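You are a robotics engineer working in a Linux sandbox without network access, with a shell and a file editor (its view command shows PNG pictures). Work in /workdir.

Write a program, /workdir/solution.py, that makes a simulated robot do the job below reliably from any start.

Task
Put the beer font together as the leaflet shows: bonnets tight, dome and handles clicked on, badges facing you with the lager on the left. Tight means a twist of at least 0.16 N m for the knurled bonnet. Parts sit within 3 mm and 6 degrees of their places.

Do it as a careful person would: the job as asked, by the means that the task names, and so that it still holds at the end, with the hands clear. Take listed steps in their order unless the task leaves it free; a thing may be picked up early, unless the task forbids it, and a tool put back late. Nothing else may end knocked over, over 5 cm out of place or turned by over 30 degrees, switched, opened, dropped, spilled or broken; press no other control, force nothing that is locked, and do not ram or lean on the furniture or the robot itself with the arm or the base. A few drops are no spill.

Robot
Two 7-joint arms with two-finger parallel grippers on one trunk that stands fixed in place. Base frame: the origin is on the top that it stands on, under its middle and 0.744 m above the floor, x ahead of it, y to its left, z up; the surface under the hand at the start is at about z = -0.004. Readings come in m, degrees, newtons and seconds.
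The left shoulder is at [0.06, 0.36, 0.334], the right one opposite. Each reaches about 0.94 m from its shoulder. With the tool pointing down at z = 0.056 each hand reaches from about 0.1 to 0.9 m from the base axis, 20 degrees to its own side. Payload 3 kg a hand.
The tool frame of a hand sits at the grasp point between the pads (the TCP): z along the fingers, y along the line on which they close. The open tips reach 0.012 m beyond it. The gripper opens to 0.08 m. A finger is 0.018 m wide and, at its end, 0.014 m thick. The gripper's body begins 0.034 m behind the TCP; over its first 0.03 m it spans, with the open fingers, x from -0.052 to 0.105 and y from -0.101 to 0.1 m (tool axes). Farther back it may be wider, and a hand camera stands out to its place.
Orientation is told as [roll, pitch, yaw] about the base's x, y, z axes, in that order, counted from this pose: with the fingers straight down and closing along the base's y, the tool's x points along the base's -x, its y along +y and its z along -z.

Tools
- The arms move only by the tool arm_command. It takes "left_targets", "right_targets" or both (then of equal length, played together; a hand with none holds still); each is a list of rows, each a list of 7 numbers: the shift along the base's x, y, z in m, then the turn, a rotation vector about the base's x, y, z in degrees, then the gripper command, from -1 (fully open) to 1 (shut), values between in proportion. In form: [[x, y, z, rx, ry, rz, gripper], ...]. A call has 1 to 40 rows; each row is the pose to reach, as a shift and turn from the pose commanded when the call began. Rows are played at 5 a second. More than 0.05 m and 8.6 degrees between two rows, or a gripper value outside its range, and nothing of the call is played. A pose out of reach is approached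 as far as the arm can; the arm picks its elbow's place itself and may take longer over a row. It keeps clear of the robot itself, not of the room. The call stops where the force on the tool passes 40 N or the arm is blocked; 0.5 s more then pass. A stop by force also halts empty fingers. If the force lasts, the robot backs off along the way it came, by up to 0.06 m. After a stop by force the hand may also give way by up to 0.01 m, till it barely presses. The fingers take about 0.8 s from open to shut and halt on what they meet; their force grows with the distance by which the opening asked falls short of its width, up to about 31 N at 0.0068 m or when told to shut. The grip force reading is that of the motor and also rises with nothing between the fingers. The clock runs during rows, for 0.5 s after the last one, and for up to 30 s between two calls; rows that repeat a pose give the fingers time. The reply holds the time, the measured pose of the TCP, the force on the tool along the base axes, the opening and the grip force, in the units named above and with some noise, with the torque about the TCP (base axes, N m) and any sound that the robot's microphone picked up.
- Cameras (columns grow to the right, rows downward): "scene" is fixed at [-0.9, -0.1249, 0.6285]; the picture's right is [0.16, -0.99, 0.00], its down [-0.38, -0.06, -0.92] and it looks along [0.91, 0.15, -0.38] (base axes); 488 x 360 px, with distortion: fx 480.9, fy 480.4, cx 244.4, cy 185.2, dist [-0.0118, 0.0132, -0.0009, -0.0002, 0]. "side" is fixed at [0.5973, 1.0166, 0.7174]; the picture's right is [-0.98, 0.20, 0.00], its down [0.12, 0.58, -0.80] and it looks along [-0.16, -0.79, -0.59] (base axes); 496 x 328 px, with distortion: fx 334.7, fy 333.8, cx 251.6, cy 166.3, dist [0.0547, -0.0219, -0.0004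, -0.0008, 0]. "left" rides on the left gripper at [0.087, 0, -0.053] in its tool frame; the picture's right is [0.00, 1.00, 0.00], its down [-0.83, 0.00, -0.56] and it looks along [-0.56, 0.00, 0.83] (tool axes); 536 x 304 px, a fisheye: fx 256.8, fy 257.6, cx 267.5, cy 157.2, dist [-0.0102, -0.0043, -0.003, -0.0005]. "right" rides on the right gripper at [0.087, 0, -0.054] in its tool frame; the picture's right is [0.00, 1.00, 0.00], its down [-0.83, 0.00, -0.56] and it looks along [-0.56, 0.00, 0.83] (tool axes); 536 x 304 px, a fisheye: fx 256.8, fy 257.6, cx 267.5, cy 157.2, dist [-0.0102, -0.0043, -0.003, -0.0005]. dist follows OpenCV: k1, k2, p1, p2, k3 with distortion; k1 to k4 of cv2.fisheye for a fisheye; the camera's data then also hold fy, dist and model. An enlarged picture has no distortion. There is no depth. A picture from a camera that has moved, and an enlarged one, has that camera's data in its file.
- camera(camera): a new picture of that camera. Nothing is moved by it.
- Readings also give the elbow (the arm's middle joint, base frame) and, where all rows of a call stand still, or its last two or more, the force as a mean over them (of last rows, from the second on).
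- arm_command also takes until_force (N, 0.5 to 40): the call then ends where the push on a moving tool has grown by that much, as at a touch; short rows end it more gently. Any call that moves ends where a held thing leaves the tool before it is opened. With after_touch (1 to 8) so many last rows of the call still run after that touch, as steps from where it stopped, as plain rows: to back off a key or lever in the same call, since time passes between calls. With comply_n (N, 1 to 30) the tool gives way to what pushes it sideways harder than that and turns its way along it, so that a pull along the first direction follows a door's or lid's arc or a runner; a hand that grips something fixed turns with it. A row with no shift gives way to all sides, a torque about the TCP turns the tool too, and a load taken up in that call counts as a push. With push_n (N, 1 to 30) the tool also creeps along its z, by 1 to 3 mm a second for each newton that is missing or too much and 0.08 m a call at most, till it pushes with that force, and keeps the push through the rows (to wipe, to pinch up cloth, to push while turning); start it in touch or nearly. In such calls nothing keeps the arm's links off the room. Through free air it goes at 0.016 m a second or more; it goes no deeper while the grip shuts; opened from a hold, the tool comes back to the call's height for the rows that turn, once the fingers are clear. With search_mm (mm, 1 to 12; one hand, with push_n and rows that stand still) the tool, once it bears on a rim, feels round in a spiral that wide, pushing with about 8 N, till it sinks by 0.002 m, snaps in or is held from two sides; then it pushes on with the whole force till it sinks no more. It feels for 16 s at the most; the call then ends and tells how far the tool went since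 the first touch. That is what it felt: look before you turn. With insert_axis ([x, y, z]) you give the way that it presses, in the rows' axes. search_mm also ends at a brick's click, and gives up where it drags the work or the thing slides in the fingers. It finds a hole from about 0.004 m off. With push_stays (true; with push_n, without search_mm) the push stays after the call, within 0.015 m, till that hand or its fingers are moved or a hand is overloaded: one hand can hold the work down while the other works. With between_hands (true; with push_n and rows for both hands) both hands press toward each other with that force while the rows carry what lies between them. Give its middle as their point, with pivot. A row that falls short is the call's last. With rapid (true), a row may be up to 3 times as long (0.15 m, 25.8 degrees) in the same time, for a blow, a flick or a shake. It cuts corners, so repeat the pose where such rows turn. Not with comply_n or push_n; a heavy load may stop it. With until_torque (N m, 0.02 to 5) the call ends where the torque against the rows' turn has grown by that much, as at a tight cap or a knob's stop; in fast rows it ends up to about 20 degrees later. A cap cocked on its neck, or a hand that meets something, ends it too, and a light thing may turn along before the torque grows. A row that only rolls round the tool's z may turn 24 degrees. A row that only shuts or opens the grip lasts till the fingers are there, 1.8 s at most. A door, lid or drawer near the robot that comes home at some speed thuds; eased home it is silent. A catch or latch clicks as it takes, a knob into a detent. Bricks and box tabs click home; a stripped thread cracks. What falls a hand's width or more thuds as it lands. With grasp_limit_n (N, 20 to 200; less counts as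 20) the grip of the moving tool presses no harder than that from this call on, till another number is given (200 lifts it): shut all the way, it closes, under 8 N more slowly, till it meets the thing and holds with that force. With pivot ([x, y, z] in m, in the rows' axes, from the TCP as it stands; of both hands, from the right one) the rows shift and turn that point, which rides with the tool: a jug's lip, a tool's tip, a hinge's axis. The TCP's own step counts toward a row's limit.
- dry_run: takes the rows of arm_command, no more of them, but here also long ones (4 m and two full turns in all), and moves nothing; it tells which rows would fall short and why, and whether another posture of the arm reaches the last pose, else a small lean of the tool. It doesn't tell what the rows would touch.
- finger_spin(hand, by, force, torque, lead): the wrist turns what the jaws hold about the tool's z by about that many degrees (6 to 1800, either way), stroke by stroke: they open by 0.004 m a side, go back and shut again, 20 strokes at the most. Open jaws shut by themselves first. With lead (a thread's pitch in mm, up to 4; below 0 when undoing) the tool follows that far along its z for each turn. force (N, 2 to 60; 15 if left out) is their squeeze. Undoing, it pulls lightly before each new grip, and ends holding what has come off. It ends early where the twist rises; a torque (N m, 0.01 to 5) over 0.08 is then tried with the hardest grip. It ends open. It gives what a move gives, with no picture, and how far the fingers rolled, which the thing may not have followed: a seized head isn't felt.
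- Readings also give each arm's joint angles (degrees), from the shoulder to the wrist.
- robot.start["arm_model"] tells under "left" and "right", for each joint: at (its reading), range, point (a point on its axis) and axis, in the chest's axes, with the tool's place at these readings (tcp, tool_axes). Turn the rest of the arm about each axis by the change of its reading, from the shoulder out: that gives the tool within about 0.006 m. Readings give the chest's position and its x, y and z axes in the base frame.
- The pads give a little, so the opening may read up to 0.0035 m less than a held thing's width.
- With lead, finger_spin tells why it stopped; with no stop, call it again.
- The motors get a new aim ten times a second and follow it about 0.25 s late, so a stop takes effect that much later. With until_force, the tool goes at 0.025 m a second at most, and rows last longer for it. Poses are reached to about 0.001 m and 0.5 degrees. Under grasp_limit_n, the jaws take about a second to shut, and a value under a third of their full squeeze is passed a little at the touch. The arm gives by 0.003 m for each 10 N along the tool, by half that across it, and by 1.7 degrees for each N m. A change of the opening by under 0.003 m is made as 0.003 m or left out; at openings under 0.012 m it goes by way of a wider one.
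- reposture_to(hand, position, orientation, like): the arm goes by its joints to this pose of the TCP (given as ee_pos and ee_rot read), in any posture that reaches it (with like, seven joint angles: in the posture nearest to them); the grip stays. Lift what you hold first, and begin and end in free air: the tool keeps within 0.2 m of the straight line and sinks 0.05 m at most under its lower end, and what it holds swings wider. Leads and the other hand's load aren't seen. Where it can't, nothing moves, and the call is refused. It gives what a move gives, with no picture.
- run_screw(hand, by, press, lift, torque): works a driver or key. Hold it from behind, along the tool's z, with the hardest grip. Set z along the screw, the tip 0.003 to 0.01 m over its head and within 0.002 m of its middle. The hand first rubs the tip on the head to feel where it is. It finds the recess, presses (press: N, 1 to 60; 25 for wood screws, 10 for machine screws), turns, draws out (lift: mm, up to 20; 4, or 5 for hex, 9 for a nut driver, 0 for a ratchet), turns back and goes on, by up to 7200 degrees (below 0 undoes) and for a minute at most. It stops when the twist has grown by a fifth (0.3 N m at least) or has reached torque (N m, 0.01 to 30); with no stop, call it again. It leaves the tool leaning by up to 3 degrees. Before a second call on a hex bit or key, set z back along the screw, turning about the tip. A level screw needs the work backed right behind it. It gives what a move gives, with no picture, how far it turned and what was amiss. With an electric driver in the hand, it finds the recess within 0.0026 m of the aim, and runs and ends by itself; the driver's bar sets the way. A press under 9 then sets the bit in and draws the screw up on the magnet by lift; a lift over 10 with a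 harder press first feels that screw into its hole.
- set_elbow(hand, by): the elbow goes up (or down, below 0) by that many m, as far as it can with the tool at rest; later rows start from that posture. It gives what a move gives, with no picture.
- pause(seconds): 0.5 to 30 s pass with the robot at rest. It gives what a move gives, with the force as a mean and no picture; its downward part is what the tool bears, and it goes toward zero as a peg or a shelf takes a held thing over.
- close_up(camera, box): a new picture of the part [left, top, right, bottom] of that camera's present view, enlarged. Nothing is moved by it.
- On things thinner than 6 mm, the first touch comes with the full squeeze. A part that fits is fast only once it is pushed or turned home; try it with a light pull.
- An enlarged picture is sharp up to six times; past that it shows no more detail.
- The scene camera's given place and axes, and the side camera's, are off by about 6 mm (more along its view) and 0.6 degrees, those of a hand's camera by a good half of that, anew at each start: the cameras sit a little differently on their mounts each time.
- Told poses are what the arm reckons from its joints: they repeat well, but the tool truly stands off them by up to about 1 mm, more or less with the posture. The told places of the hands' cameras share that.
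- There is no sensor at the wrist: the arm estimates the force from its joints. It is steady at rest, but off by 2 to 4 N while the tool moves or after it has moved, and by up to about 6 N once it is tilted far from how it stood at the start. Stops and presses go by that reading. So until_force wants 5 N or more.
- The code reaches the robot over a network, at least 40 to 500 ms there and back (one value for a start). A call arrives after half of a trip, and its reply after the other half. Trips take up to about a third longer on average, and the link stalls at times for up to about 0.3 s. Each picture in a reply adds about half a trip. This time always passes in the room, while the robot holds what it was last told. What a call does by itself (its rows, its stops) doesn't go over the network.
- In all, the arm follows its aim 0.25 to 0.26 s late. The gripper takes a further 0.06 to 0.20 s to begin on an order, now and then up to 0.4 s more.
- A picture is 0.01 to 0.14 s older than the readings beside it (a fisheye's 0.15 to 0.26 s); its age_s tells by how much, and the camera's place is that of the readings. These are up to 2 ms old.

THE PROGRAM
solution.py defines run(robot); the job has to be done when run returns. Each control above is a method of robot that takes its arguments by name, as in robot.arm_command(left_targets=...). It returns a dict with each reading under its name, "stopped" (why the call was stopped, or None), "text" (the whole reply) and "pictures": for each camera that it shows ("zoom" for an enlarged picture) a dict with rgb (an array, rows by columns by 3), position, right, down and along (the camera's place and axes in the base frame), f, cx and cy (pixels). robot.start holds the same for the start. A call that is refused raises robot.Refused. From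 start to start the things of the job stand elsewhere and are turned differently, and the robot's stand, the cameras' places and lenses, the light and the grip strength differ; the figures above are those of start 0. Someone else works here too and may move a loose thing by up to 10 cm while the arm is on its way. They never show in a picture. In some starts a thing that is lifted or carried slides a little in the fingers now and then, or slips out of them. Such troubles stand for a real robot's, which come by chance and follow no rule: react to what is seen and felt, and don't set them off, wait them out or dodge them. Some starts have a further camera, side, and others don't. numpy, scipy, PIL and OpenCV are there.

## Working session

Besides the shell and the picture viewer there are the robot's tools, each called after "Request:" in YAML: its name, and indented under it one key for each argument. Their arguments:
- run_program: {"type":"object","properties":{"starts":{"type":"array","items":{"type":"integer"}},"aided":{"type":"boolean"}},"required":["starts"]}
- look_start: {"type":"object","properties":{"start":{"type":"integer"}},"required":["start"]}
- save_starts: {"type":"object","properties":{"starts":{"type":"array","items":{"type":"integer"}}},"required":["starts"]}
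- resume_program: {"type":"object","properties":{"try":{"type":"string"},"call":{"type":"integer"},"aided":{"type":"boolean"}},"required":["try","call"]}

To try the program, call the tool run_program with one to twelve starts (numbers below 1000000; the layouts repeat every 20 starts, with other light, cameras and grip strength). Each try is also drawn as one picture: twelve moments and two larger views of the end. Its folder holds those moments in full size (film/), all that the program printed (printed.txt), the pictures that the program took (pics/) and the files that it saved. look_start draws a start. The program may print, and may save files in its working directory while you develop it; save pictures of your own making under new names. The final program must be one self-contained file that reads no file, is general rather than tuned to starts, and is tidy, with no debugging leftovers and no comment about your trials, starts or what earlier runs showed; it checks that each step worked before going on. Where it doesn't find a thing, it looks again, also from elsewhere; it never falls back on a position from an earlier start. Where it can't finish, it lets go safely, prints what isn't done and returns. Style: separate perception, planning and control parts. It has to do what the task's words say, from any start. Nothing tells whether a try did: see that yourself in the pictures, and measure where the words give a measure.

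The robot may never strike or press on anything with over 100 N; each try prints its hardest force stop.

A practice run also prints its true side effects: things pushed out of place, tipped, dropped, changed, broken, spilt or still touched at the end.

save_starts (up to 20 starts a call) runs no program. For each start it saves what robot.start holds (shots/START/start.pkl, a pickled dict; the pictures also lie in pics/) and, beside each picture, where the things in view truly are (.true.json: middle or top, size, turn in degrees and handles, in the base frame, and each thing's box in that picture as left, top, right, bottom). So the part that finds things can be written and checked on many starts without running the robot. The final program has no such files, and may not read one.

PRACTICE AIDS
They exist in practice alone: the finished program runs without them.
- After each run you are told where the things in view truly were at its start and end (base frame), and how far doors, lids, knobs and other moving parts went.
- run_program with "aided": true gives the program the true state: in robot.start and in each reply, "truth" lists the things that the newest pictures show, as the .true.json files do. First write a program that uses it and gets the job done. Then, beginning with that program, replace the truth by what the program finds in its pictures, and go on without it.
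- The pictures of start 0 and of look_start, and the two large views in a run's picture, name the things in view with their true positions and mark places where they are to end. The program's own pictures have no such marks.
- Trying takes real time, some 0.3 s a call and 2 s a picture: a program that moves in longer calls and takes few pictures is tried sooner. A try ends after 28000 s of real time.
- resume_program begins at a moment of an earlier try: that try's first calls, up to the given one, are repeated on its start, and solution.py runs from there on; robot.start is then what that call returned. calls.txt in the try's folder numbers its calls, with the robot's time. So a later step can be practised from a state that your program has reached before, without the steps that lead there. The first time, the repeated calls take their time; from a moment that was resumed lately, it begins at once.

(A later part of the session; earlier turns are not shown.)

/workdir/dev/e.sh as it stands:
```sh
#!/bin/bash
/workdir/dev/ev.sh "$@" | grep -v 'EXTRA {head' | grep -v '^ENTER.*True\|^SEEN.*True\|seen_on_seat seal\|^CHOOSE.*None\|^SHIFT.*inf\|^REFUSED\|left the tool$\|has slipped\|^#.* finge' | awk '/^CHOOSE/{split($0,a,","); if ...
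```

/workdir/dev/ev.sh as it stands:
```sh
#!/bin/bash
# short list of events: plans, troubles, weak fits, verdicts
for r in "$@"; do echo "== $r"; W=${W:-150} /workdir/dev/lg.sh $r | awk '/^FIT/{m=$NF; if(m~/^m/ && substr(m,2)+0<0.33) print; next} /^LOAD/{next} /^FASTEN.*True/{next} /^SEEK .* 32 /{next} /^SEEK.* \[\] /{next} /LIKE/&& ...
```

Request:
run_program:
  starts: [26,33,34,35]
  aided: true

```text
start 26: the program ran to its end; ended at 859 s after 543 calls; force stops 0; side effects: ft lager is still touched; picture: runs/036_start26/film.png
truly, at the start (base frame, m): steel drip tray middle [0.405, 0.386, 0.009], turned 101.0 degrees; black drip grid middle [-0.071, 0.127, 0.007], turned -151.0 degrees; red seat seal middle [0.196, 0.314, 0.001], turned -131.0 degrees; white piston middle [0.165, 0.119, 0.029], turned -141.0 degrees; yellow lager badge middle [0.133, -0.005, 0.038], turned -142.0 degrees; red seat seal middle [0.61, 0.204, 0.001], turned 152.0 degrees; white piston middle [0.159, 0.061, 0.023], turned 151.0 degrees; green cider badge middle [0.05, -0.07, 0.038], turned -142.0 degrees; knurled bonnet middle [0.501, 0.009, 0.004], turned -70.0 degrees; black tap handle middle [0.272, -0.112, 0.008], turned 179.0 degrees; knurled bonnet middle [0.486, 0.239, 0.004], turned -68.0 degrees; black tap handle middle [0.182, -0.198, 0.008], turned 119.0 degrees; copper dome cap middle [0.632, 0.294, 0.011], turned 83.0 degrees; font leaflet middle [0.767, 0.142, 0.123], turned -143.0 degrees; pillar candle middle [0.618, -0.383, 0.172], turned 38.0 degrees
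truly, at the end (base frame, m): steel drip tray middle [0.405, 0.386, 0.009], turned 101.0 degrees; black drip grid middle [-0.071, 0.127, 0.007], turned -151.0 degrees; red seat seal middle [0.196, 0.314, 0.001], turned -131.0 degrees; white piston middle [0.165, 0.119, 0.029], turned -141.0 degrees; yellow lager badge middle [0.489, -0.089, 0.073], turned 91.0 degrees; red seat seal middle [0.61, 0.204, 0.001], turned 152.0 degrees; white piston middle [0.159, 0.061, 0.023], turned 151.0 degrees; green cider badge middle [0.049, -0.071, 0.038], turned -142.0 degrees; knurled bonnet middle [0.501, 0.009, 0.004], turned -70.0 degrees; black tap handle middle [0.272, -0.112, 0.008], turned 179.0 degrees; knurled bonnet middle [0.486, 0.239, 0.004], turned -68.0 degrees; black tap handle middle [0.182, -0.198, 0.008], turned 119.0 degrees; copper dome cap middle [0.341, 0.082, 0.252], turned -39.0 degrees; pillar candle middle [0.618, -0.383, 0.172], turned 38.0 degrees; font leaflet middle [0.767, 0.142, 0.123], turned -143.0 degrees; pillar candle middle [0.515, -0.464, 0.163], turned 38.0 degrees
dome: the dome has slipped out of the fingers
dome: done
lager badge: the lager badge has slipped out of the fingers
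lager badge: the lager badge does not go in
lager badge: the left arm has no room
lager badge: the lager badge is not where it was
lager badge: the right arm has no room
lager badge: the lager badge lies otherwise than it seemed
lager badge: the lager badge is out of reach where it seems to be
lager badge: the lager badge lies otherwise than it seemed
lager badge: the lager badge is out of reach where it seems to be
lager badge: the lager badge is out of reach where it seems to be

start 33: the program ran to its end; ended at 846 s after 701 calls; force stops 1, the hardest at 48 N; side effects: none; picture: runs/036_start33/film.png
truly, at the start (base frame, m): steel drip tray middle [0.218, 0.549, 0.002], turned 53.0 degrees; black drip grid middle [0.161, -0.026, 0.0], turned 116.0 degrees; red seat seal middle [0.153, 0.163, -0.005], turned 39.0 degrees; white piston middle [0.263, -0.112, 0.015], turned 108.0 degrees; yellow lager badge middle [0.349, -0.046, 0.029], turned -84.0 degrees; red seat seal middle [0.224, 0.339, -0.005], turned -134.0 degrees; white piston middle [0.519, -0.157, 0.015], turned -158.0 degrees; green cider badge middle [0.36, -0.144, 0.029], turned -84.0 degrees; knurled bonnet middle [0.462, 0.22, -0.002], turned 35.0 degrees; black tap handle middle [0.42, 0.061, 0.002], turned 99.0 degrees; knurled bonnet middle [0.289, 0.364, -0.002], turned 151.0 degrees; black tap handle middle [0.515, -0.072, 0.002], turned -162.0 degrees; copper dome cap middle [0.379, 0.46, 0.004], turned -65.0 degrees; font leaflet middle [0.551, 0.513, 0.116], turned -84.0 degrees; pillar candle middle [0.937, 0.041, 0.153], turned 96.0 degrees; pillar candle middle [0.923, 0.17, 0.163], turned 96.0 degrees
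truly, at the end (base frame, m): steel drip tray middle [0.218, 0.549, 0.002], turned 53.0 degrees; black drip grid middle [0.161, -0.026, 0.0], turned 116.0 degrees; red seat seal middle [0.153, 0.163, -0.005], turned 39.0 degrees; white piston middle [0.263, -0.112, 0.015], turned 108.0 degrees; yellow lager badge middle [0.37, 0.241, 0.227], turned -84.0 degrees; red seat seal middle [0.224, 0.339, -0.005], turned -134.0 degrees; white piston middle [0.519, -0.157, 0.015], turned -158.0 degrees; green cider badge middle [0.385, 0.119, 0.227], turned 96.0 degrees; knurled bonnet middle [0.462, 0.22, -0.002], turned 35.0 degrees; black tap handle middle [0.42, 0.061, 0.002], turned 99.0 degrees; knurled bonnet middle [0.289, 0.364, -0.002], turned 151.0 degrees; black tap handle middle [0.515, -0.072, 0.002], turned -162.0 degrees; copper dome cap middle [0.378, 0.179, 0.228], turned -97.0 degrees; font leaflet middle [0.551, 0.513, 0.116], turned -84.0 degrees
dome: the dome has slipped out of the fingers
dome: done
lager badge: the lager badge has slipped out of the fingers
lager badge: done
cider badge: left the tool
cider badge: the cider badge is the wrong way round
cider badge: the right arm has no room

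start 34: the program ran to its end; ended at 1230 s after 701 calls; force stops 0; side effects: ft cider is still touched; picture: runs/036_start34/film.png
truly, at the start (base frame, m): steel drip tray middle [0.248, 0.365, 0.01], turned 5.0 degrees; black drip grid middle [0.128, 0.063, 0.008], turned 93.0 degrees; red seat seal middle [0.37, 0.242, 0.003], turned 19.0 degrees; white piston middle [0.451, -0.195, 0.022], turned -136.0 degrees; yellow lager badge middle [0.273, -0.126, 0.036], turned -95.0 degrees; red seat seal middle [0.451, 0.414, 0.003], turned 131.0 degrees; white piston middle [0.104, -0.165, 0.022], turned -93.0 degrees; green cider badge middle [0.265, -0.222, 0.036], turned -95.0 degrees; knurled bonnet middle [0.501, 0.148, 0.006], turned 161.0 degrees; black tap handle middle [0.395, -0.099, 0.01], turned 13.0 degrees; knurled bonnet middle [0.374, 0.332, 0.006], turned 97.0 degrees; black tap handle middle [0.381, -0.174, 0.015], turned 51.0 degrees; copper dome cap middle [0.172, 0.266, 0.012], turned 89.0 degrees; font leaflet middle [0.594, 0.415, 0.122], turned -94.0 degrees; pillar candle middle [0.867, -0.156, 0.162], turned 85.0 degrees; pillar candle middle [0.878, -0.026, 0.172], turned 85.0 degrees
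truly, at the end (base frame, m): steel drip tray middle [0.248, 0.365, 0.01], turned 5.0 degrees; black drip grid middle [0.128, 0.063, 0.008], turned 93.0 degrees; red seat seal middle [0.37, 0.242, 0.003], turned 19.0 degrees; white piston middle [0.451, -0.195, 0.022], turned -136.0 degrees; yellow lager badge middle [0.349, 0.151, 0.229], turned -94.0 degrees; red seat seal middle [0.451, 0.414, 0.003], turned 131.0 degrees; white piston middle [0.104, -0.165, 0.022], turned -93.0 degrees; green cider badge middle [0.209, 0.169, 0.014], turned -139.0 degrees; knurled bonnet middle [0.501, 0.148, 0.006], turned 161.0 degrees; black tap handle middle [0.488, -0.061, 0.01], turned 152.0 degrees; knurled bonnet middle [0.374, 0.332, 0.006], turned 97.0 degrees; black tap handle middle [0.491, 0.059, 0.01], turned -98.0 degrees; copper dome cap middle [0.344, 0.091, 0.23], turned -146.0 degrees
dome: the dome has slipped out of the fingers
dome: done
lager badge: the lager badge has slipped out of the fingers
lager badge: the lager badge is out of reach where it seems to be
lager badge: the lager badge is out of reach where it seems to be
lager badge: done
cider badge: left the tool
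cider badge: the right arm has no room
cider badge: the cider badge lies otherwise than it seemed
cider badge: the right arm has no room
cider badge: the right arm has no room
cider badge: the right arm has no room
cider badge: the right arm has no room
cider badge: the cider badge lies otherwise than it seemed

start 35: the program ran to its end; ended at 1157 s after 663 calls; force stops 0; side effects: none; picture: runs/036_start35/film.png
truly, at the start (base frame, m): steel drip tray middle [0.159, 0.022, 0.004], turned -116.0 degrees; black drip grid middle [0.203, -0.218, 0.002], turned 83.0 degrees; red seat seal middle [0.144, -0.11, -0.003], turned -164.0 degrees; white piston middle [0.373, -0.153, 0.016], turned 80.0 degrees; yellow lager badge middle [0.375, -0.246, 0.03], turned -86.0 degrees; red seat seal middle [0.113, 0.163, -0.003], turned -171.0 degrees; white piston middle [0.595, -0.221, 0.016], turned -1.0 degrees; green cider badge middle [0.381, -0.34, 0.03], turned -86.0 degrees; knurled bonnet middle [0.582, 0.069, 0.0], turned 1.0 degrees; black tap handle middle [0.531, -0.13, 0.004], turned -39.0 degrees; knurled bonnet middle [0.323, 0.27, 0.0], turned 59.0 degrees; black tap handle middle [0.545, -0.272, 0.004], turned -23.0 degrees; copper dome cap middle [0.229, 0.263, 0.006], turned 5.0 degrees; font leaflet middle [0.599, 0.317, 0.117], turned -89.0 degrees
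truly, at the end (base frame, m): steel drip tray middle [0.159, 0.022, 0.004], turned -116.0 degrees; black drip grid middle [0.203, -0.218, 0.002], turned 83.0 degrees; white piston middle [0.25, 0.18, 0.016], turned -10.0 degrees; yellow lager badge middle [0.407, 0.038, 0.218], turned -86.0 degrees; white piston middle [0.595, -0.221, 0.016], turned -1.0 degrees; green cider badge middle [0.414, -0.079, 0.218], turned -86.0 degrees; knurled bonnet middle [0.582, 0.069, 0.0], turned 1.0 degrees; black tap handle middle [0.531, -0.13, 0.004], turned -39.0 degrees; knurled bonnet middle [0.323, 0.27, 0.0], turned 59.0 degrees; black tap handle middle [0.545, -0.272, 0.004], turned -23.0 degrees; copper dome cap middle [0.411, -0.02, 0.219], turned 126.0 degrees
dome: the dome has slipped out of the fingers
dome: done
lager badge: the lager badge has slipped out of the fingers
lager badge: done
cider badge: left the tool
cider badge: the cider badge lies otherwise than it seemed
cider badge: the cider badge is out of reach where it seems to be
cider badge: the cider badge is out of reach where it seems to be
cider badge: the cider badge is out of reach where it seems to be
cider badge: done
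Not done: drip tray, drip grid, left seal, left piston, left bonnet, right seal, right piston, right bonnet, left handle, right handle
```

```bash
cd /workdir; for r in 26 33; do echo == $r; dev/e.sh 036_start$r; done
```

```text
== 26
== 036_start26
DROP dome [633. 295. 92.]
SEEK dome 8 [(0.69,[641,295,11],1.0)]
DROP lager badge [142. 2. 134.]
SEEK lager badge 8 [(0.11,[134,-9,9],-0.06)]
SEEK lager badge 24 [(0.24,[112,-27,41],1.0)]
SEEK lager badge 8 [(0.26,[117,-24,41],1.0)]
#242 l 3x[0,0,0] push_n=10 search_mm=4 insert_axis=[0,0,-1] [390.6,113.3,287.7] F [2,2.6,8.1] w 60.8 37.7  EXTRA {the left tool went since th
ENTER lager badge False [-0.09 0.35 33.54] T[0.2 -1.5 4.] tilt 90/0
#250 l 3x[0,0,0] push_n=10 search_mm=4 insert_axis=[0,0,-1] [386.7,119.6,287.4] F [0.3,-2.7,7.6] w 60.8 38.4  EXTRA {the left tool went since t
ENTER lager badge False [-1.21 0.12 33.96] T[-0.9 0.8 -2.4] tilt 90/1
 lager badge does not go in
FIT17 inspect lager badge g-0.07>0.31 m0.27
 left arm has no room
FIT21 inspect lager badge g-0.06>0.13 m0.12
 lager badge is not where it was
SEEK lager badge 8 [(0.74,[137,-38,18],-0.02)]
SHIFT lager badge 20.84 (right,7.5,[0.43,-0.09,-0.])
CHOOSE @311 lager badge (right,tilt,90,7.5,3.06,0.075)
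SEEK lager badge 8 [(0.71,[399,-91,2],-0.09)]
SHIFT lager badge 11.72 (right,(2.25),[0.46,-0.1,-0.])
 right arm has no room
SEEK lager badge 8 [(0.6,[430,-89,1],-0.0)]
SHIFT lager badge 15.73 (right,7.5,[0.52,-0.09,-0.])
CHOOSE @389 lager badge (right,tilt,90,7.5,0.06,0.075)
 lager badge lies otherwise than it seemed
 lager badge is out of reach
SEEK lager badge 8 [(0.44,[430,-89,1],-0.01)]
SHIFT lager badge 15.74 (right,7.5,[0.52,-0.09,-0.])
CHOOSE @408 lager badge (right,tilt,90,7.5,0.07,0.075)
 lager badge lies otherwise than it seemed
 lager badge is out of reach
SEEK lager badge 8 [(0.34,[429,-89,1],0.04)]
 lager badge is out of reach
SEEK lager badge 8 [(0.24,[430,-89,1],0.02)]
SEEK lager badge 24 [(0.3,[430,-89,-1],0.04)]
SHIFT lager badge 10.09 (right,(2.0),[0.52,-0.09,-0.])
SEEK lager badge 8 [(0.64,[491,-89,1],0.01)]
SHIFT lager badge 16.08 (left,7.5,[0.52,-0.09,-0.])
CHOOSE @522 lager badge (left,tilt,90,7.5,0.36,0.075)
 left arm has no room
== 33
== 036_start33
DROP dome [378. 458. 86.]
SEEK dome 8 [(0.69,[382,450,3],1.0)]
DROP lager badge [348. -46. 123.]
SEEK lager badge 8 [(0.58,[348,-46,29],1.0)]
READ True
DROP cider badge [424. -98. 173.]
SEEK cider badge 8 [(0.48,[481,-197,-2],-0.17)]
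SHIFT cider badge 14.31 (left,(7.5),[0.55,0.09,-0.01])
CHOOSE @232 cider badge (left,tilt,120,7.5,1.55,0.065)
SEEK cider badge 8 [(0.74,[549,60,-6],0.0)]
READ False
 cider badge is the wrong way round
SHIFT cider badge 15.15 (right,(7.25),[0.56,0.1,-0.01])
CHOOSE @305 cider badge (right,tilt,-105,7.25,1.07,0.065)
 right arm has no room
SEEK cider badge 24 [(0,[262,66,-4],0.03)]
#634 repos l [378.1,47.9,259.2] F [1.6,-1.5,2.7] w 69.4 0.1 [42,-12,3,144,0,47,25] LIKE [49. -15. 7. 146. 3. 49. 55.]  STOP ft hand): the force on the
SETBACK stopped (left hand): the force on the tool passed its limit at 48 N (the readings are from after the stop); the commanded pose is now the meas
```

View /workdir/runs/036_start26/film.png

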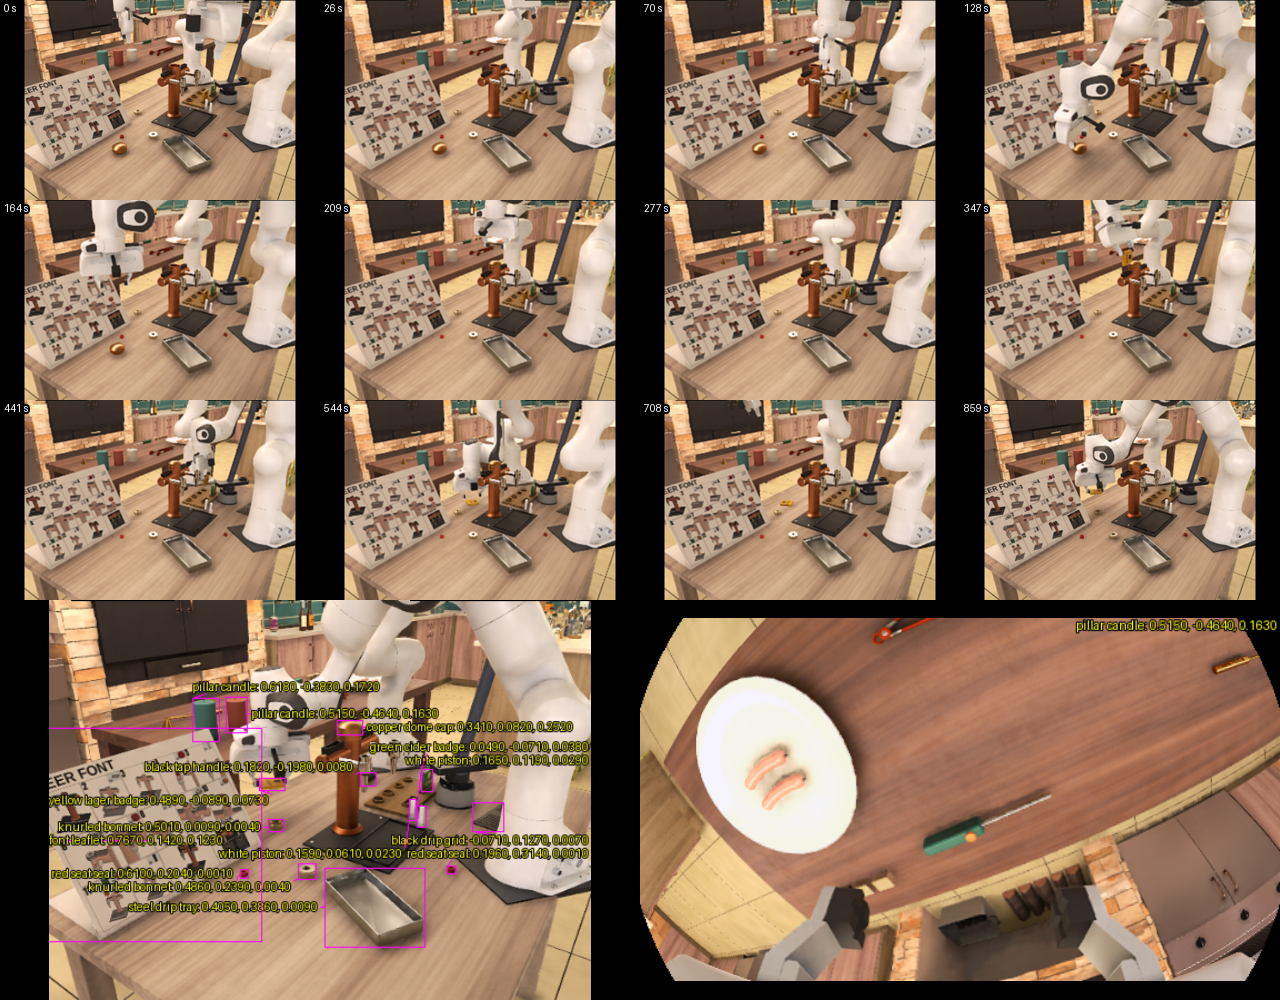

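```bash
cd /workdir; for d in runs/01[7-9]* runs/02* runs/03[0-4]*; do echo "$(basename $d): $(grep -c ': done' $d/printed.txt) | $(grep -i 'slipped\|left the tool\|leaves the tool' $d/printed.txt | cut -d: -f1 | tr '\n' ',')"; done; cat /tmp/t45.txt; cat src/m_control.py
```

```text
017_start2: 7 | left seal,right piston,
018_start11: 5 | left seal,
018_start12: 1 | left seal,left seal,left seal,left seal,
019_start11: 0 | 
020_start12: 1 | 
021_start12: 0 | 
022_start11: 0 | 
023_start12: 0 | drip tray,
024_start12: 5 | 
025_start12: 7 | 
026_start13: 1 | 
026_start14: 1 | 
026_start15: 5 | 
029_start16: 13 | 
029_start17: 5 | right seal,
029_start18: 13 | right handle,
030_start17: 13 | 
030_start19: 13 | 
030_start20: 0 | 
030_start21: 13 | 
031_start7:  | 
032_start7: 0 | 
033_start20: 0 | drip tray,
033_start22: 0 | 
033_start23: 3 | 
033_start24: 0 | drip tray,
034_start20: 1 | drip grid,
034_start22: 13 | 
034_start23: 13 | 
034_start24: 9 | lager badge,
035_start31 grid 33,15x; tray 32,12x; dome 52,4x; lage 44,14x; cide 47; seal 72,72,2x; bonn 40,35,6x; pist 59,59,19x; hand 49,34,13x;  102s
035_start25 grid 34,14x; tray 33,20x; dome 56,11x; lage 49,4x; cide 38; seal 75,75x[194 -56]; bonn 44,37,10x; pist 68,68,16x; hand 46,39,14x;  90s
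035_start28 grid 31,7x; tray 26,16x; dome 58,3x; lage 43,13x; cide 44; seal 76,74; bonn 45,41,8x; pist 48,40,19x; hand 57,45,18x;  84s
035_start29 grid 39,2x; tray 31,20x[ 79 598]; dome 64,13x; lage 45,3x; cide 46; seal 74,74,-0x; bonn 49,44,7x; pist 53,47,17x; hand 50,42,13x;  158s
033_start24 grid 32,3x; tray 33,22x[509 704]; dome 55,10x; lage 49; cide 50; seal 74,72; bonn 48,41,5x; pist 47,47,13x; hand 40,35;  143s
033_start23 grid 37,9x; tray 32,15x; dome 56,4x; lage 51,14x; cide 48; seal 75,68,1x; bonn 48,35,8x; pist 45,44,11x; hand 53,53,16x;  94s
033_start22 grid 31,17x; tray 33,13x; dome 53,4x; lage 60,15x; cide 50,4x; seal 75,72; bonn 39,35,6x; pist 55,42,15x; hand 45,40,15x;  105s
033_start20 grid 43,3x; tray 33,16x; dome 53,9x; lage 52,1x; cide 37,0x; seal 75,71; bonn 54,50,10x; pist 61,58,15x; hand 43,40,14x;  112s
030_start21 grid 48,19x; tray 34,17x; dome 56,15x; lage 44,12x; cide 41; seal 74,72; bonn 43,37,6x; pist 57,55,22x[ 158 -640]; hand 42,41,14x;  120s
030_start19 grid 29,3x; tray 29,17x; dome 50,10x; lage 51,3x; cide 45; seal 76,75; bonn 35,31,6x; pist 56,44,15x; hand 53,44,14x;  106s
030_start17 grid 36,18x; tray 30,13x; dome 56,14x; lage 46,3x; cide 50,5x; seal 80,75,4x; bonn 44,43,6x; pist 51,37,16x; hand 58,40,20x[-15 618];  104s
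029_start18 grid 43,8x; tray 33,20x[106 618]; dome 51,3x; lage 45,15x; cide 51; seal 76,74; bonn 48,46,3x; pist 62,58,16x; hand 53,40;  98s
029_start16 grid 43,8x; tray 34,20x; dome 47,4x; lage 50,16x; cide 53; seal 75,75; bonn 46,40,8x; pist 52,39,15x; hand 66,63,18x;  102s
026_start15 grid 47,7x; tray 36,20x; dome 50,3x; lage 53,7x; cide 49; seal 74,73; bonn 56,47,9x; pist 56,40,16x; hand 51,45,8x;  91s
026_start14 grid 41,19x; tray 36,18x; dome 58,14x; lage 49,5x; cide 50,2x; seal 76,76; bonn 50,39,8x; pist 46,39,17x; hand 57,51,18x;  100s
026_start13 grid 36,9x; tray 29,18x; dome 47,13x; lage 49,2x; cide 48; seal 69,69,15x; bonn 34,33,6x; pist 61,46,12x; hand 47,40,2x;  84s

# ======================================================================================
# Control
# ======================================================================================

class Setback(Exception):
    """Something did not work; the step may be tried again."""


class Obstruction(Setback):
    """An arm did not get where it was to go; it had better try another way."""


class Refusal(Obstruction):
    """The robot has turned a call down, and nothing has moved."""


class Impasse(Exception):
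    """The job cannot go on."""


def trouble(stopped):
    """What it means that a move through free air was stopped for this reason."""
    return (Setback if "left the tool" in stopped else Obstruction)(stopped)


class Arm:
    """Moves one arm and its fingers. Both arms share the newest readings.

    Aim and opening are what it was last told. The pose of its load is kept in the tool frame.
    """

    def __init__(self, robot, side, readings):
        self.robot, self.side, self.readings = robot, side, readings
        self.kinematics = Kinematics(side, robot.start)
        self.aim, self.opening = self.pose, WIDEST
        self.load, self.source, self.heard = None, None, ""
        self.resting, self.parked = True, False
        self.camera = Camera(self, robot.start["pictures"][side])

    def reading(self, name):
        return np.array(self.readings[f"{self.side}_{name}"], float)

    @property
    def pose(self):
        pose = shift(self.reading("ee_pos"))
        pose[:3, :3] = Rotation.from_euler("xyz", self.reading("ee_rot"), degrees=True).as_matrix()
        return pose @ DOWNWARD

    @property
    def posture(self):
        return self.reading("joint angles")

    @property
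    def width(self):
        return float(self.reading("width"))

    @property
    def held(self):
        """The load, where it is in the room."""
        return self.load.at(self.pose @ self.load.pose)

    def obstacle(self, posture=PARKED):
        """This arm, in a posture, as the other one has to see it."""
        kinematics = self.kinematics
        frames = kinematics.frames(posture)
        hand = apply(frames[0, -1],
                     np.array([(0, 0, -20), (0, 65, -75), (0, -65, -75), (70, 0, -75)]) * MM)
        return Balls(np.vstack([kinematics.balls(frames)[0], hand]),
                     np.concatenate([kinematics.radii, [0.06] * len(hand)]) + 0.024)

    def call(self, name, **arguments):
        try:
            reply = getattr(self.robot, name)(**arguments)
        except self.robot.Refused as refusal:
            raise Refusal(refusal) from refusal
        self.readings.update(reply)
        self.resting = name == "pause"
        self.heard += str(reply.get("heard", ""))
        if reply["stopped"] or "hand" in arguments or "push_n" in arguments:
            self.aim = self.pose
        return reply["stopped"]

    def rest(self, seconds=0.5):
        self.call("pause", seconds=seconds)

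    def play(self, steps, **options):
        """Plays steps from the aim as rows. Returns why that was stopped, or None."""
        grip = np.clip(1 - 2 * self.opening / WIDEST, -1, 1)
        rows = [[*step[:3], *np.degrees(step[3:]), grip] for step in steps]
        self.aim = nudged(self.aim, steps[-1])
        return self.call("arm_command", **{f"{self.side}_targets": np.array(rows).tolist()},
                         **options)

    def push(self, goal, speed, force=None):
        """Moves the tool straight toward a pose, until it is there or meets that force."""
        step = difference(self.aim, goal)
        count = min(math.ceil(max(length(step[:3]) / (speed * 0.2), length(step[3:]) / 0.1, 1)), 40)
        return self.play([step * (k + 1) / count for k in range(count)],
                         **({"until_force": force} if force else {}))

    def lower(self, distance, speed, force=None):
        return self.push(shift(-distance * UP) @ self.aim, speed, force)

    def miss(self, goal):
        return length(difference(self.pose, goal) * np.repeat([1, 0.05], 3))

    def move(self, goal, speed=0.06, force=None, within=0.002):
        """Moves the tool straight to a pose, through what should be free air."""
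        for again in (False, True):
            if self.miss(goal) < (0.002 if again else within):
                return
            if again:
                self.aim = self.pose
            stopped = self.push(goal, speed, force)
            if stopped:
                raise trouble(stopped)
        if self.miss(goal) > 0.004:
            raise Obstruction(f"the {self.side} arm falls short")

    def set_opening(self, opening, **options):
        self.opening = opening
        if self.play(np.zeros((3, 6)), **options):
            self.play(np.zeros((3, 6)))

    def travel(self, space, goal):
        """Goes round the obstacles to a posture.

        A move that the robot turns down is tried in stages, by other routes, then as plain rows.
        """
        failed = []
        for _ in range(10):
            other = 0 < len(failed) < 4 and space.route(self.posture, goal, failed)
            route = other or space.route(self.posture, goal) or space.detour(self.posture, goal)
            if not route:
                break
            for posture in route:
                made = (self.reposture(posture)
                        or all(map(self.reposture, np.linspace(self.posture, posture, 5)[1:]))
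                        or (failed and not other and self.glide(space, posture)))
                astray = self.kinematics.apart(self.posture, posture) > 0.03
                if not made or (astray and posture is not route[-1]):
                    failed.append(np.concatenate([self.posture, posture]))
                    break
            else:
                return
        raise Obstruction(f"the {self.side} arm finds no way")

    def glide(self, space, posture):
        """Takes the tool by rows along the way that it would go by the joints."""
        count = int(np.abs(posture - self.posture).sum() / 3.5) + 2
        poses = self.kinematics.tool(np.linspace(self.posture, posture, count)[1:])
        for stretch in np.array_split(poses, count // 16 + 1):
            if space.follow(stretch[None], self.posture[None])[1][0] == math.inf:
                return False
            stopped = self.play([difference(self.aim, pose) for pose in stretch])
            if stopped:
                raise trouble(stopped)
            if self.miss(stretch[-1]) > 0.006:
                self.push(self.pose, 0.1)
                return False
        return True

    def reposture(self, posture):
        pose = self.kinematics.tool(posture)[0] @ DOWNWARD
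        angles = Rotation.from_matrix(pose[:3, :3]).as_euler("xyz", degrees=True)
        try:
            stopped = self.call("reposture_to", hand=self.side, position=pose[:3, 3].tolist(),
                                orientation=angles.tolist(), like=posture.tolist())
        except Refusal:
            return False
        if stopped:
            raise trouble(stopped)
        return True


class Camera:
    """The camera on a hand.

    Its correction says how it truly sits on its mount, and its cast how it shows white.
    """

    def __init__(self, arm, picture):
        self.arm = arm
        self.correction, self.cast = np.eye(4), np.array([1, 0.9, 0.8])
        self.focal = np.array([picture["f"], picture["fy"]])
        self.centre = np.array([picture["cx"], picture["cy"]])
        self.size = np.array(picture["rgb"].shape[1::-1])
        self.mount = inverse(arm.pose) @ View(picture, self, arm.pose, arm.width).told

    def enlarge(self, box):
        arm = self.arm
        if not arm.resting:
            arm.rest()
        reply = arm.robot.close_up(camera=arm.side, box=[float(value) for value in box])
        return View(reply["pictures"]["zoom"], self, arm.pose, arm.width)

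    def view_of(self, middle, radius):
        """An enlarged picture of a ball in the room."""
        local = apply(inverse(self.arm.pose @ self.mount @ self.correction), middle)
        aside = math.atan2(length(local[:2]), local[2])
        pixel = np.clip(self.centre + self.focal * aside * unit(local[:2]), 0, self.size)
        half = np.clip(self.focal[0] * math.atan(radius / length(local)), 25, 150)
        return self.enlarge([*np.maximum(pixel - half, 0), *np.minimum(pixel + half, self.size)])

    def views_of(self, balls):
        return [self.view_of(middle, radius) for middle, radius in balls]

    def overview(self):
        """Most of what the camera sees, in three enlarged pictures."""
        return [self.enlarge(np.reshape(box * self.size, -1)) for box in
                np.array([[(0.3, 0), (0.7, 0.74)], [(0.11, 0.07), (0.37, 0.74)],
                          [(0.63, 0.07), (0.89, 0.74)]])]

    def views_of_pads(self):
        arm = self.arm
        views = [self.view_of(apply(arm.pose, (0.006, side * (arm.width / 2 + 0.006), 0.003)), 0.02)
                 for side in (1, -1)]
        for view in views:
            view.hand = []
        return views


class Rig:
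    """Both arms. One works at a time, while the other is parked."""

    def __init__(self, robot):
        readings = dict(robot.start)
        self.arms = [Arm(robot, side, readings) for side in SIDES]
        self.planner = Planner(UnknownScene(), self.arms)

    @property
    def scene(self):
        return self.planner.scene

    def nearest_first(self):
        return sorted(self.arms, key=lambda arm: arm.parked)

    def go(self, arm, posture):
        for other in self.arms:
            if other is not arm:
                self.park(other)
        arm.parked = False
        arm.travel(self.planner.space(arm, load=arm.load), posture)

    def park(self, arm):
        if not arm.parked:
            others = [other.obstacle(other.posture) for other in self.arms if other is not arm]
            arm.travel(Space(arm.kinematics, self.planner.obstacles() + others, self.scene.table,
                             arm.width, arm.load), PARKED)
            arm.parked = True

grep: runs/031_start7/printed.txt: No such file or directory
grep: runs/031_start7/printed.txt: No such file or directory
```

```bash
cd /workdir; cat dev/lg.sh; W=170 dev/lg.sh 036_start26 311 412 | grep -v 'pause\|close' | cut -c1-190
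```

```text
#!/bin/bash
# usage: lg.sh RUN [lo hi] : events only, or all calls between two call numbers
d=$(ls -d /workdir/runs/*$1* | tail -1)
if [ -z "$2" ]; then grep -E "^[A-Z]|EXTRA|LIKE|STOP" $d/log.txt | grep -vE "^STEP|STOP.* uf\)" ; else awk -v lo=$2 -v hi=$3 '/^  #/{n=substr($1,2)+0} n>=lo&&n<=hi' $d/log.txt | grep -v " pause "; fi | sed -E 's/^ +//; s/ +/ /g; s/, /,/g; s/\[ /[/g; s/ \]/]/g; s/t[0-9]+\/[0-9]+ //; s/arm_c //; s/until_force/uf/; s/tool-d //; s/true-belief /T/; s/find_//; s/np.float64//g; s/np.(True|False)_/\1/g; s/array//g' | if [ -z "$M" ]; then sed -E 's/M \[[^]]*\] R \[[^]]*\]//'; else cat; fi | cut -c1-${W:-210}
#312 r 3x[0.0,0.0,0.0] [118.8,-22.9,271.0] F [0.1,0.4,-0.6] w 75.2 0.0  
#313 repos r [128.5,-133.1,161.2] F [0.4,1.4,1.0] w 75.2 0.1 [43,-9,7,161,-147,-28,67]  
#314 repos r [151.7,-56.5,110.6] F [1.5,0.2,0.3] w 75.2 0.1 [52,10,3,148,-143,-22,67]  
#317 r 5x[-8.0,10.0,-48.3] uf=12 [143.2,-46.1,63.0] F [1.5,0.3,1.6] w 75.2 0.1  
FIT22 inspect lager badge [-0.82 -0.44 2.59] [-0.48 2.58 0.02] s1.000 g0.16>0.71 m0.68
#320 r 1x[-1.7,3.1,-1.8] [141.5,-43.5,60.4] F [2.3,-0.3,1.3] w 75.2 0.0  
#321 r 8x[-4.6,5.6,-35.3] uf=7 [136.8,-37.8,25.7] F [0.2,0.4,0.7] w 75.2 0.0  
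#322 r 3x[0.0,0.0,0.0] grasp_limit_n=200 [136.8,-37.8,25.8] F [0.2,0.3,0.7] w 60.8 38.3  
#323 r 4x[-0.9,1.4,35.0] [136.1,-36.6,60.8] F [0.6,-0.6,-0.5] w 60.8 37.5  
#324 r 4x[5.1,-6.2,39.2] [141.1,-42.2,99.9] F [0.9,-0.3,-0.5] w 60.8 38.1  
FIT23 check_load lager badge [0.02 -0.04 -0.21] [0.01 -0.44 -0.22] s0.998 g0.76>0.83 m0.83
LOAD T[1.7 -0.8 0.8] tilt 91/91
#327 repos r [121.7,-120.3,149.0] F [1.3,0.6,0.4] w 60.8 37.7 [73,-5,-14,158,-157,-25,86]  
REFUSED reposture_to right [86. -27. -24. 146. -23. 40. -33.] [0.29 0.04 0.36] it found no way there; nothing moved
#328 repos r [155.4,16.4,205.5] F [-0.5,-0.3,-0.3] w 60.8 37.7 [78,-11,-18,155,-121,-8,53]  
#329 repos r [232.5,82.1,286.0] F [0.3,1.1,-0.8] w 60.8 38.5 [82,-16,-22,152,-91,8,26]  
#330 repos r [294.4,74.3,338.8] F [-0.9,1.1,-1.2] w 60.8 37.9 [84,-22,-23,149,-57,24,-3]  
#331 repos r [294.0,42.9,358.1] F [1.0,-0.3,0.4] w 60.8 37.8 [88,-27,-26,146,-25,41,-32]  
#332 repos r [376.3,-12.8,347.8] F [-0.7,-0.7,0.4] w 60.8 37.9 [53,-20,-4,141,-11,48,-43]  
#333 repos r [400.5,-89.6,78.5] F [1.3,0.2,0.7] w 60.8 38.0 [39,12,-1,149,0,18,-51]  
#334 r 4x[-0.6,0.2,-39.6] uf=12 [399.8,-89.1,39.3] F [0.2,-0.2,0.0] w 60.8 38.4  
FIT24 check_load lager badge [-0.06 -0.07 0.19] [-0.05 -0.13 0.11] s0.996 g0.86>0.88 m0.89
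LOAD T[0.2 -1.3 1.1] tilt 90/90
#337 r 19x[0.0,0.0,-36.3] uf=7 [399.6,-89.6,8.4] F [-0.4,-1.3,4.5] w 60.8 37.8  STOP row 18 (right uf) 
#338 r 3x[0.0,0.0,0.0] [399.5,-89.8,8.3] F [0.4,-0.6,1.8] w 76.4 0.1  
#339 r 4x[-0.1,0.1,34.9] [399.5,-88.9,43.3] F [-0.1,0.0,-0.5] w 76.4 0.1  
#340 r 4x[0.0,0.0,40.0] [399.3,-89.6,83.4] F [1.0,0.4,-0.3] w 76.4 0.0  
#341 repos r [412.7,-109.9,271.4] F [0.2,0.6,-1.5] w 76.4 0.1 [35,-15,0,145,0,50,5]  
#347 repos r [402.3,-89.9,270.9] F [0.6,-1.8,1.0] w 76.4 0.0 [38,-15,0,144,0,50,-142]  
SEEK lager badge 8 [(0.71,[399.0,-91.0,2.0],-0.09)] 4s
SHIFT lager badge 11.724614140082252 ('right',(2.25),([0.46,-0.1 ,-0.]))
CHOOSE @352 lager badge ('right','tilt',-105,2.25,0.13,0.069) 6s
#353 r 3x[0.0,0.0,0.0] [402.4,-90.0,270.9] F [0.6,-1.6,1.1] w 69.6 0.1  
#354 repos r [387.8,-91.1,95.6] F [2.0,0.7,0.8] w 69.6 0.2 [-8,14,44,146,-7,32,-138]  
#357 r 6x[-9.2,0.2,-49.3] uf=12 [378.4,-91.0,46.3] F [0.8,-0.2,2.7] w 69.6 0.1  
FIT25 inspect lager badge [0.03 -0.11 3.44] [0.26 -4.52 -0.12] s1.000 g0.09>0.82 m0.85
#360 r 1x[3.0,-0.1,-1.9] [381.0,-90.4,44.7] F [0.4,-0.1,-0.2] w 69.6 0.1  
#361 r 8x[-9.1,0.1,-34.8] uf=7 [371.9,-90.8,9.8] F [1.0,-0.5,1.9] w 69.6 0.2  
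#362 r 3x[0.0,0.0,0.0] grasp_limit_n=200 [372.3,-90.6,9.9] F [0.3,0.4,0.5] w 54.4 37.6  
#363 r 4x[2.8,-0.2,34.9] [374.7,-91.4,44.4] F [0.4,-0.5,0.1] w 54.4 37.7  
#364 r 4x[10.1,-0.2,38.7] [384.7,-91.7,82.7] F [0.8,-0.8,-1.5] w 54.4 37.6  
FIT26 check_load lager badge [-0.48 -0.12 -1.11] [0.12 -0.55 0.17] s0.984 g0.13>0.72 m0.68
LOAD T[1.4 -0.6 1.] tilt 90/90
SETBACK the right arm has no room
FIT27 check_load lager badge [0.06 0. 0.32] [-0. 0. 0.] s0.991 g0.54>0.72 m0.67
LOAD T[1.7 -0.6 1.3] tilt 90/90
SETBACK the right arm has no room
FIT28 check_load lager badge [0.04 -0. 0.17] [-0.02 0.01 0.] s0.994 g0.66>0.71 m0.67
LOAD T[1.9 -0.6 1.5] tilt 90/90
#369 repos r [452.3,-102.5,79.6] F [-0.1,-1.2,0.2] w 54.4 38.6 [44,16,-11,144,-37,16,99]  
#370 r 4x[-0.3,0.0,-39.7] uf=12 [451.9,-103.2,39.7] F [-0.1,-0.7,0.9] w 54.4 37.4  
FIT29 check_load lager badge [0.05 0.14 0.15] [0.01 0. 0.08] s0.996 g0.78>0.85 m0.85
LOAD T[-0.1 1.5 1.7] tilt 90/90
#373 r 18x[0.0,0.0,-35.8] uf=7 [452.4,-102.6,9.8] F [-0.9,-0.5,-0.2] w 54.4 37.9  STOP row 18 (right uf) 
#374 r 3x[0.0,0.0,0.0] [452.4,-102.6,9.8] F [-0.4,-0.5,-0.5] w 70.4 0.0  
#375 r 4x[-7.6,4.3,33.9] [444.5,-98.2,43.4] F [0.2,-1.3,-0.2] w 70.4 0.1  
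#376 r 4x[0.0,0.0,40.0] [443.9,-98.8,84.1] F [-0.7,-1.4,-0.9] w 70.4 0.1  
#377 repos r [462.5,-106.6,235.5] F [0.3,-1.6,-0.7] w 70.4 0.0 [44,-6,-10,141,-15,42,48]  
#378 repos r [442.4,-109.8,271.0] F [1.2,-0.5,-0.1] w 70.4 0.1 [34,-11,-1,140,0,50,3]  
#384 repos r [432.2,-90.2,270.7] F [1.3,0.1,1.0] w 70.4 0.1 [38,-10,-2,140,0,50,-144]  
SEEK lager badge 8 [(0.6,[430.0,-89.0,1.0],-0.0)] 3s
SHIFT lager badge 15.738675799147101 ('right',7.5,([0.52,-0.09,-0.]))
CHOOSE @389 lager badge ('right','tilt',90,7.5,0.06,0.075) 3s
#390 r 3x[0.0,0.0,0.0] [432.3,-90.2,270.7] F [1.3,0.1,1.0] w 75.2 0.0  
#391 repos r [435.2,-81.1,95.7] F [0.7,-1.3,0.1] w 75.2 0.1 [36,14,0,140,-4,31,-19]  
#394 r 6x[-2.9,-4.1,-49.8] uf=12 [431.6,-85.4,45.9] F [0.5,0.1,1.3] w 75.2 0.1  
FIT30 inspect lager badge [-0.46 0.29 2.32] [0.51 -4.44 0.07] s1.000 g0.24>0.82 m0.87
SETBACK the lager badge lies otherwise than it seemed
SHIFT lager badge inf None
CHOOSE @396 lager badge None 2s
SETBACK the lager badge is out of reach where it seems to be
#397 repos r [442.1,-108.5,271.0] F [0.8,-0.5,0.0] w 75.2 0.0 [35,-11,-1,141,0,50,4]  
#403 repos r [432.0,-88.9,270.9] F [0.9,-0.9,0.8] w 75.2 0.0 [39,-10,-3,140,-1,50,-143]  
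SEEK lager badge 8 [(0.44,[430.0,-89.0,1.0],-0.01)] 3s
SHIFT lager badge 15.741666339205679 ('right',7.5,([0.52,-0.09,-0.]))
CHOOSE @408 lager badge ('right','tilt',90,7.5,0.07,0.075) 3s
#409 repos r [436.3,-79.7,95.3] F [0.3,0.0,0.9] w 75.2 0.0 [37,15,0,139,-4,32,-20]  
#412 r 5x[-3.6,-4.8,-49.6] uf=12 [432.8,-85.0,46.0] F [0.5,-0.8,1.8] w 75.2 0.1  
```

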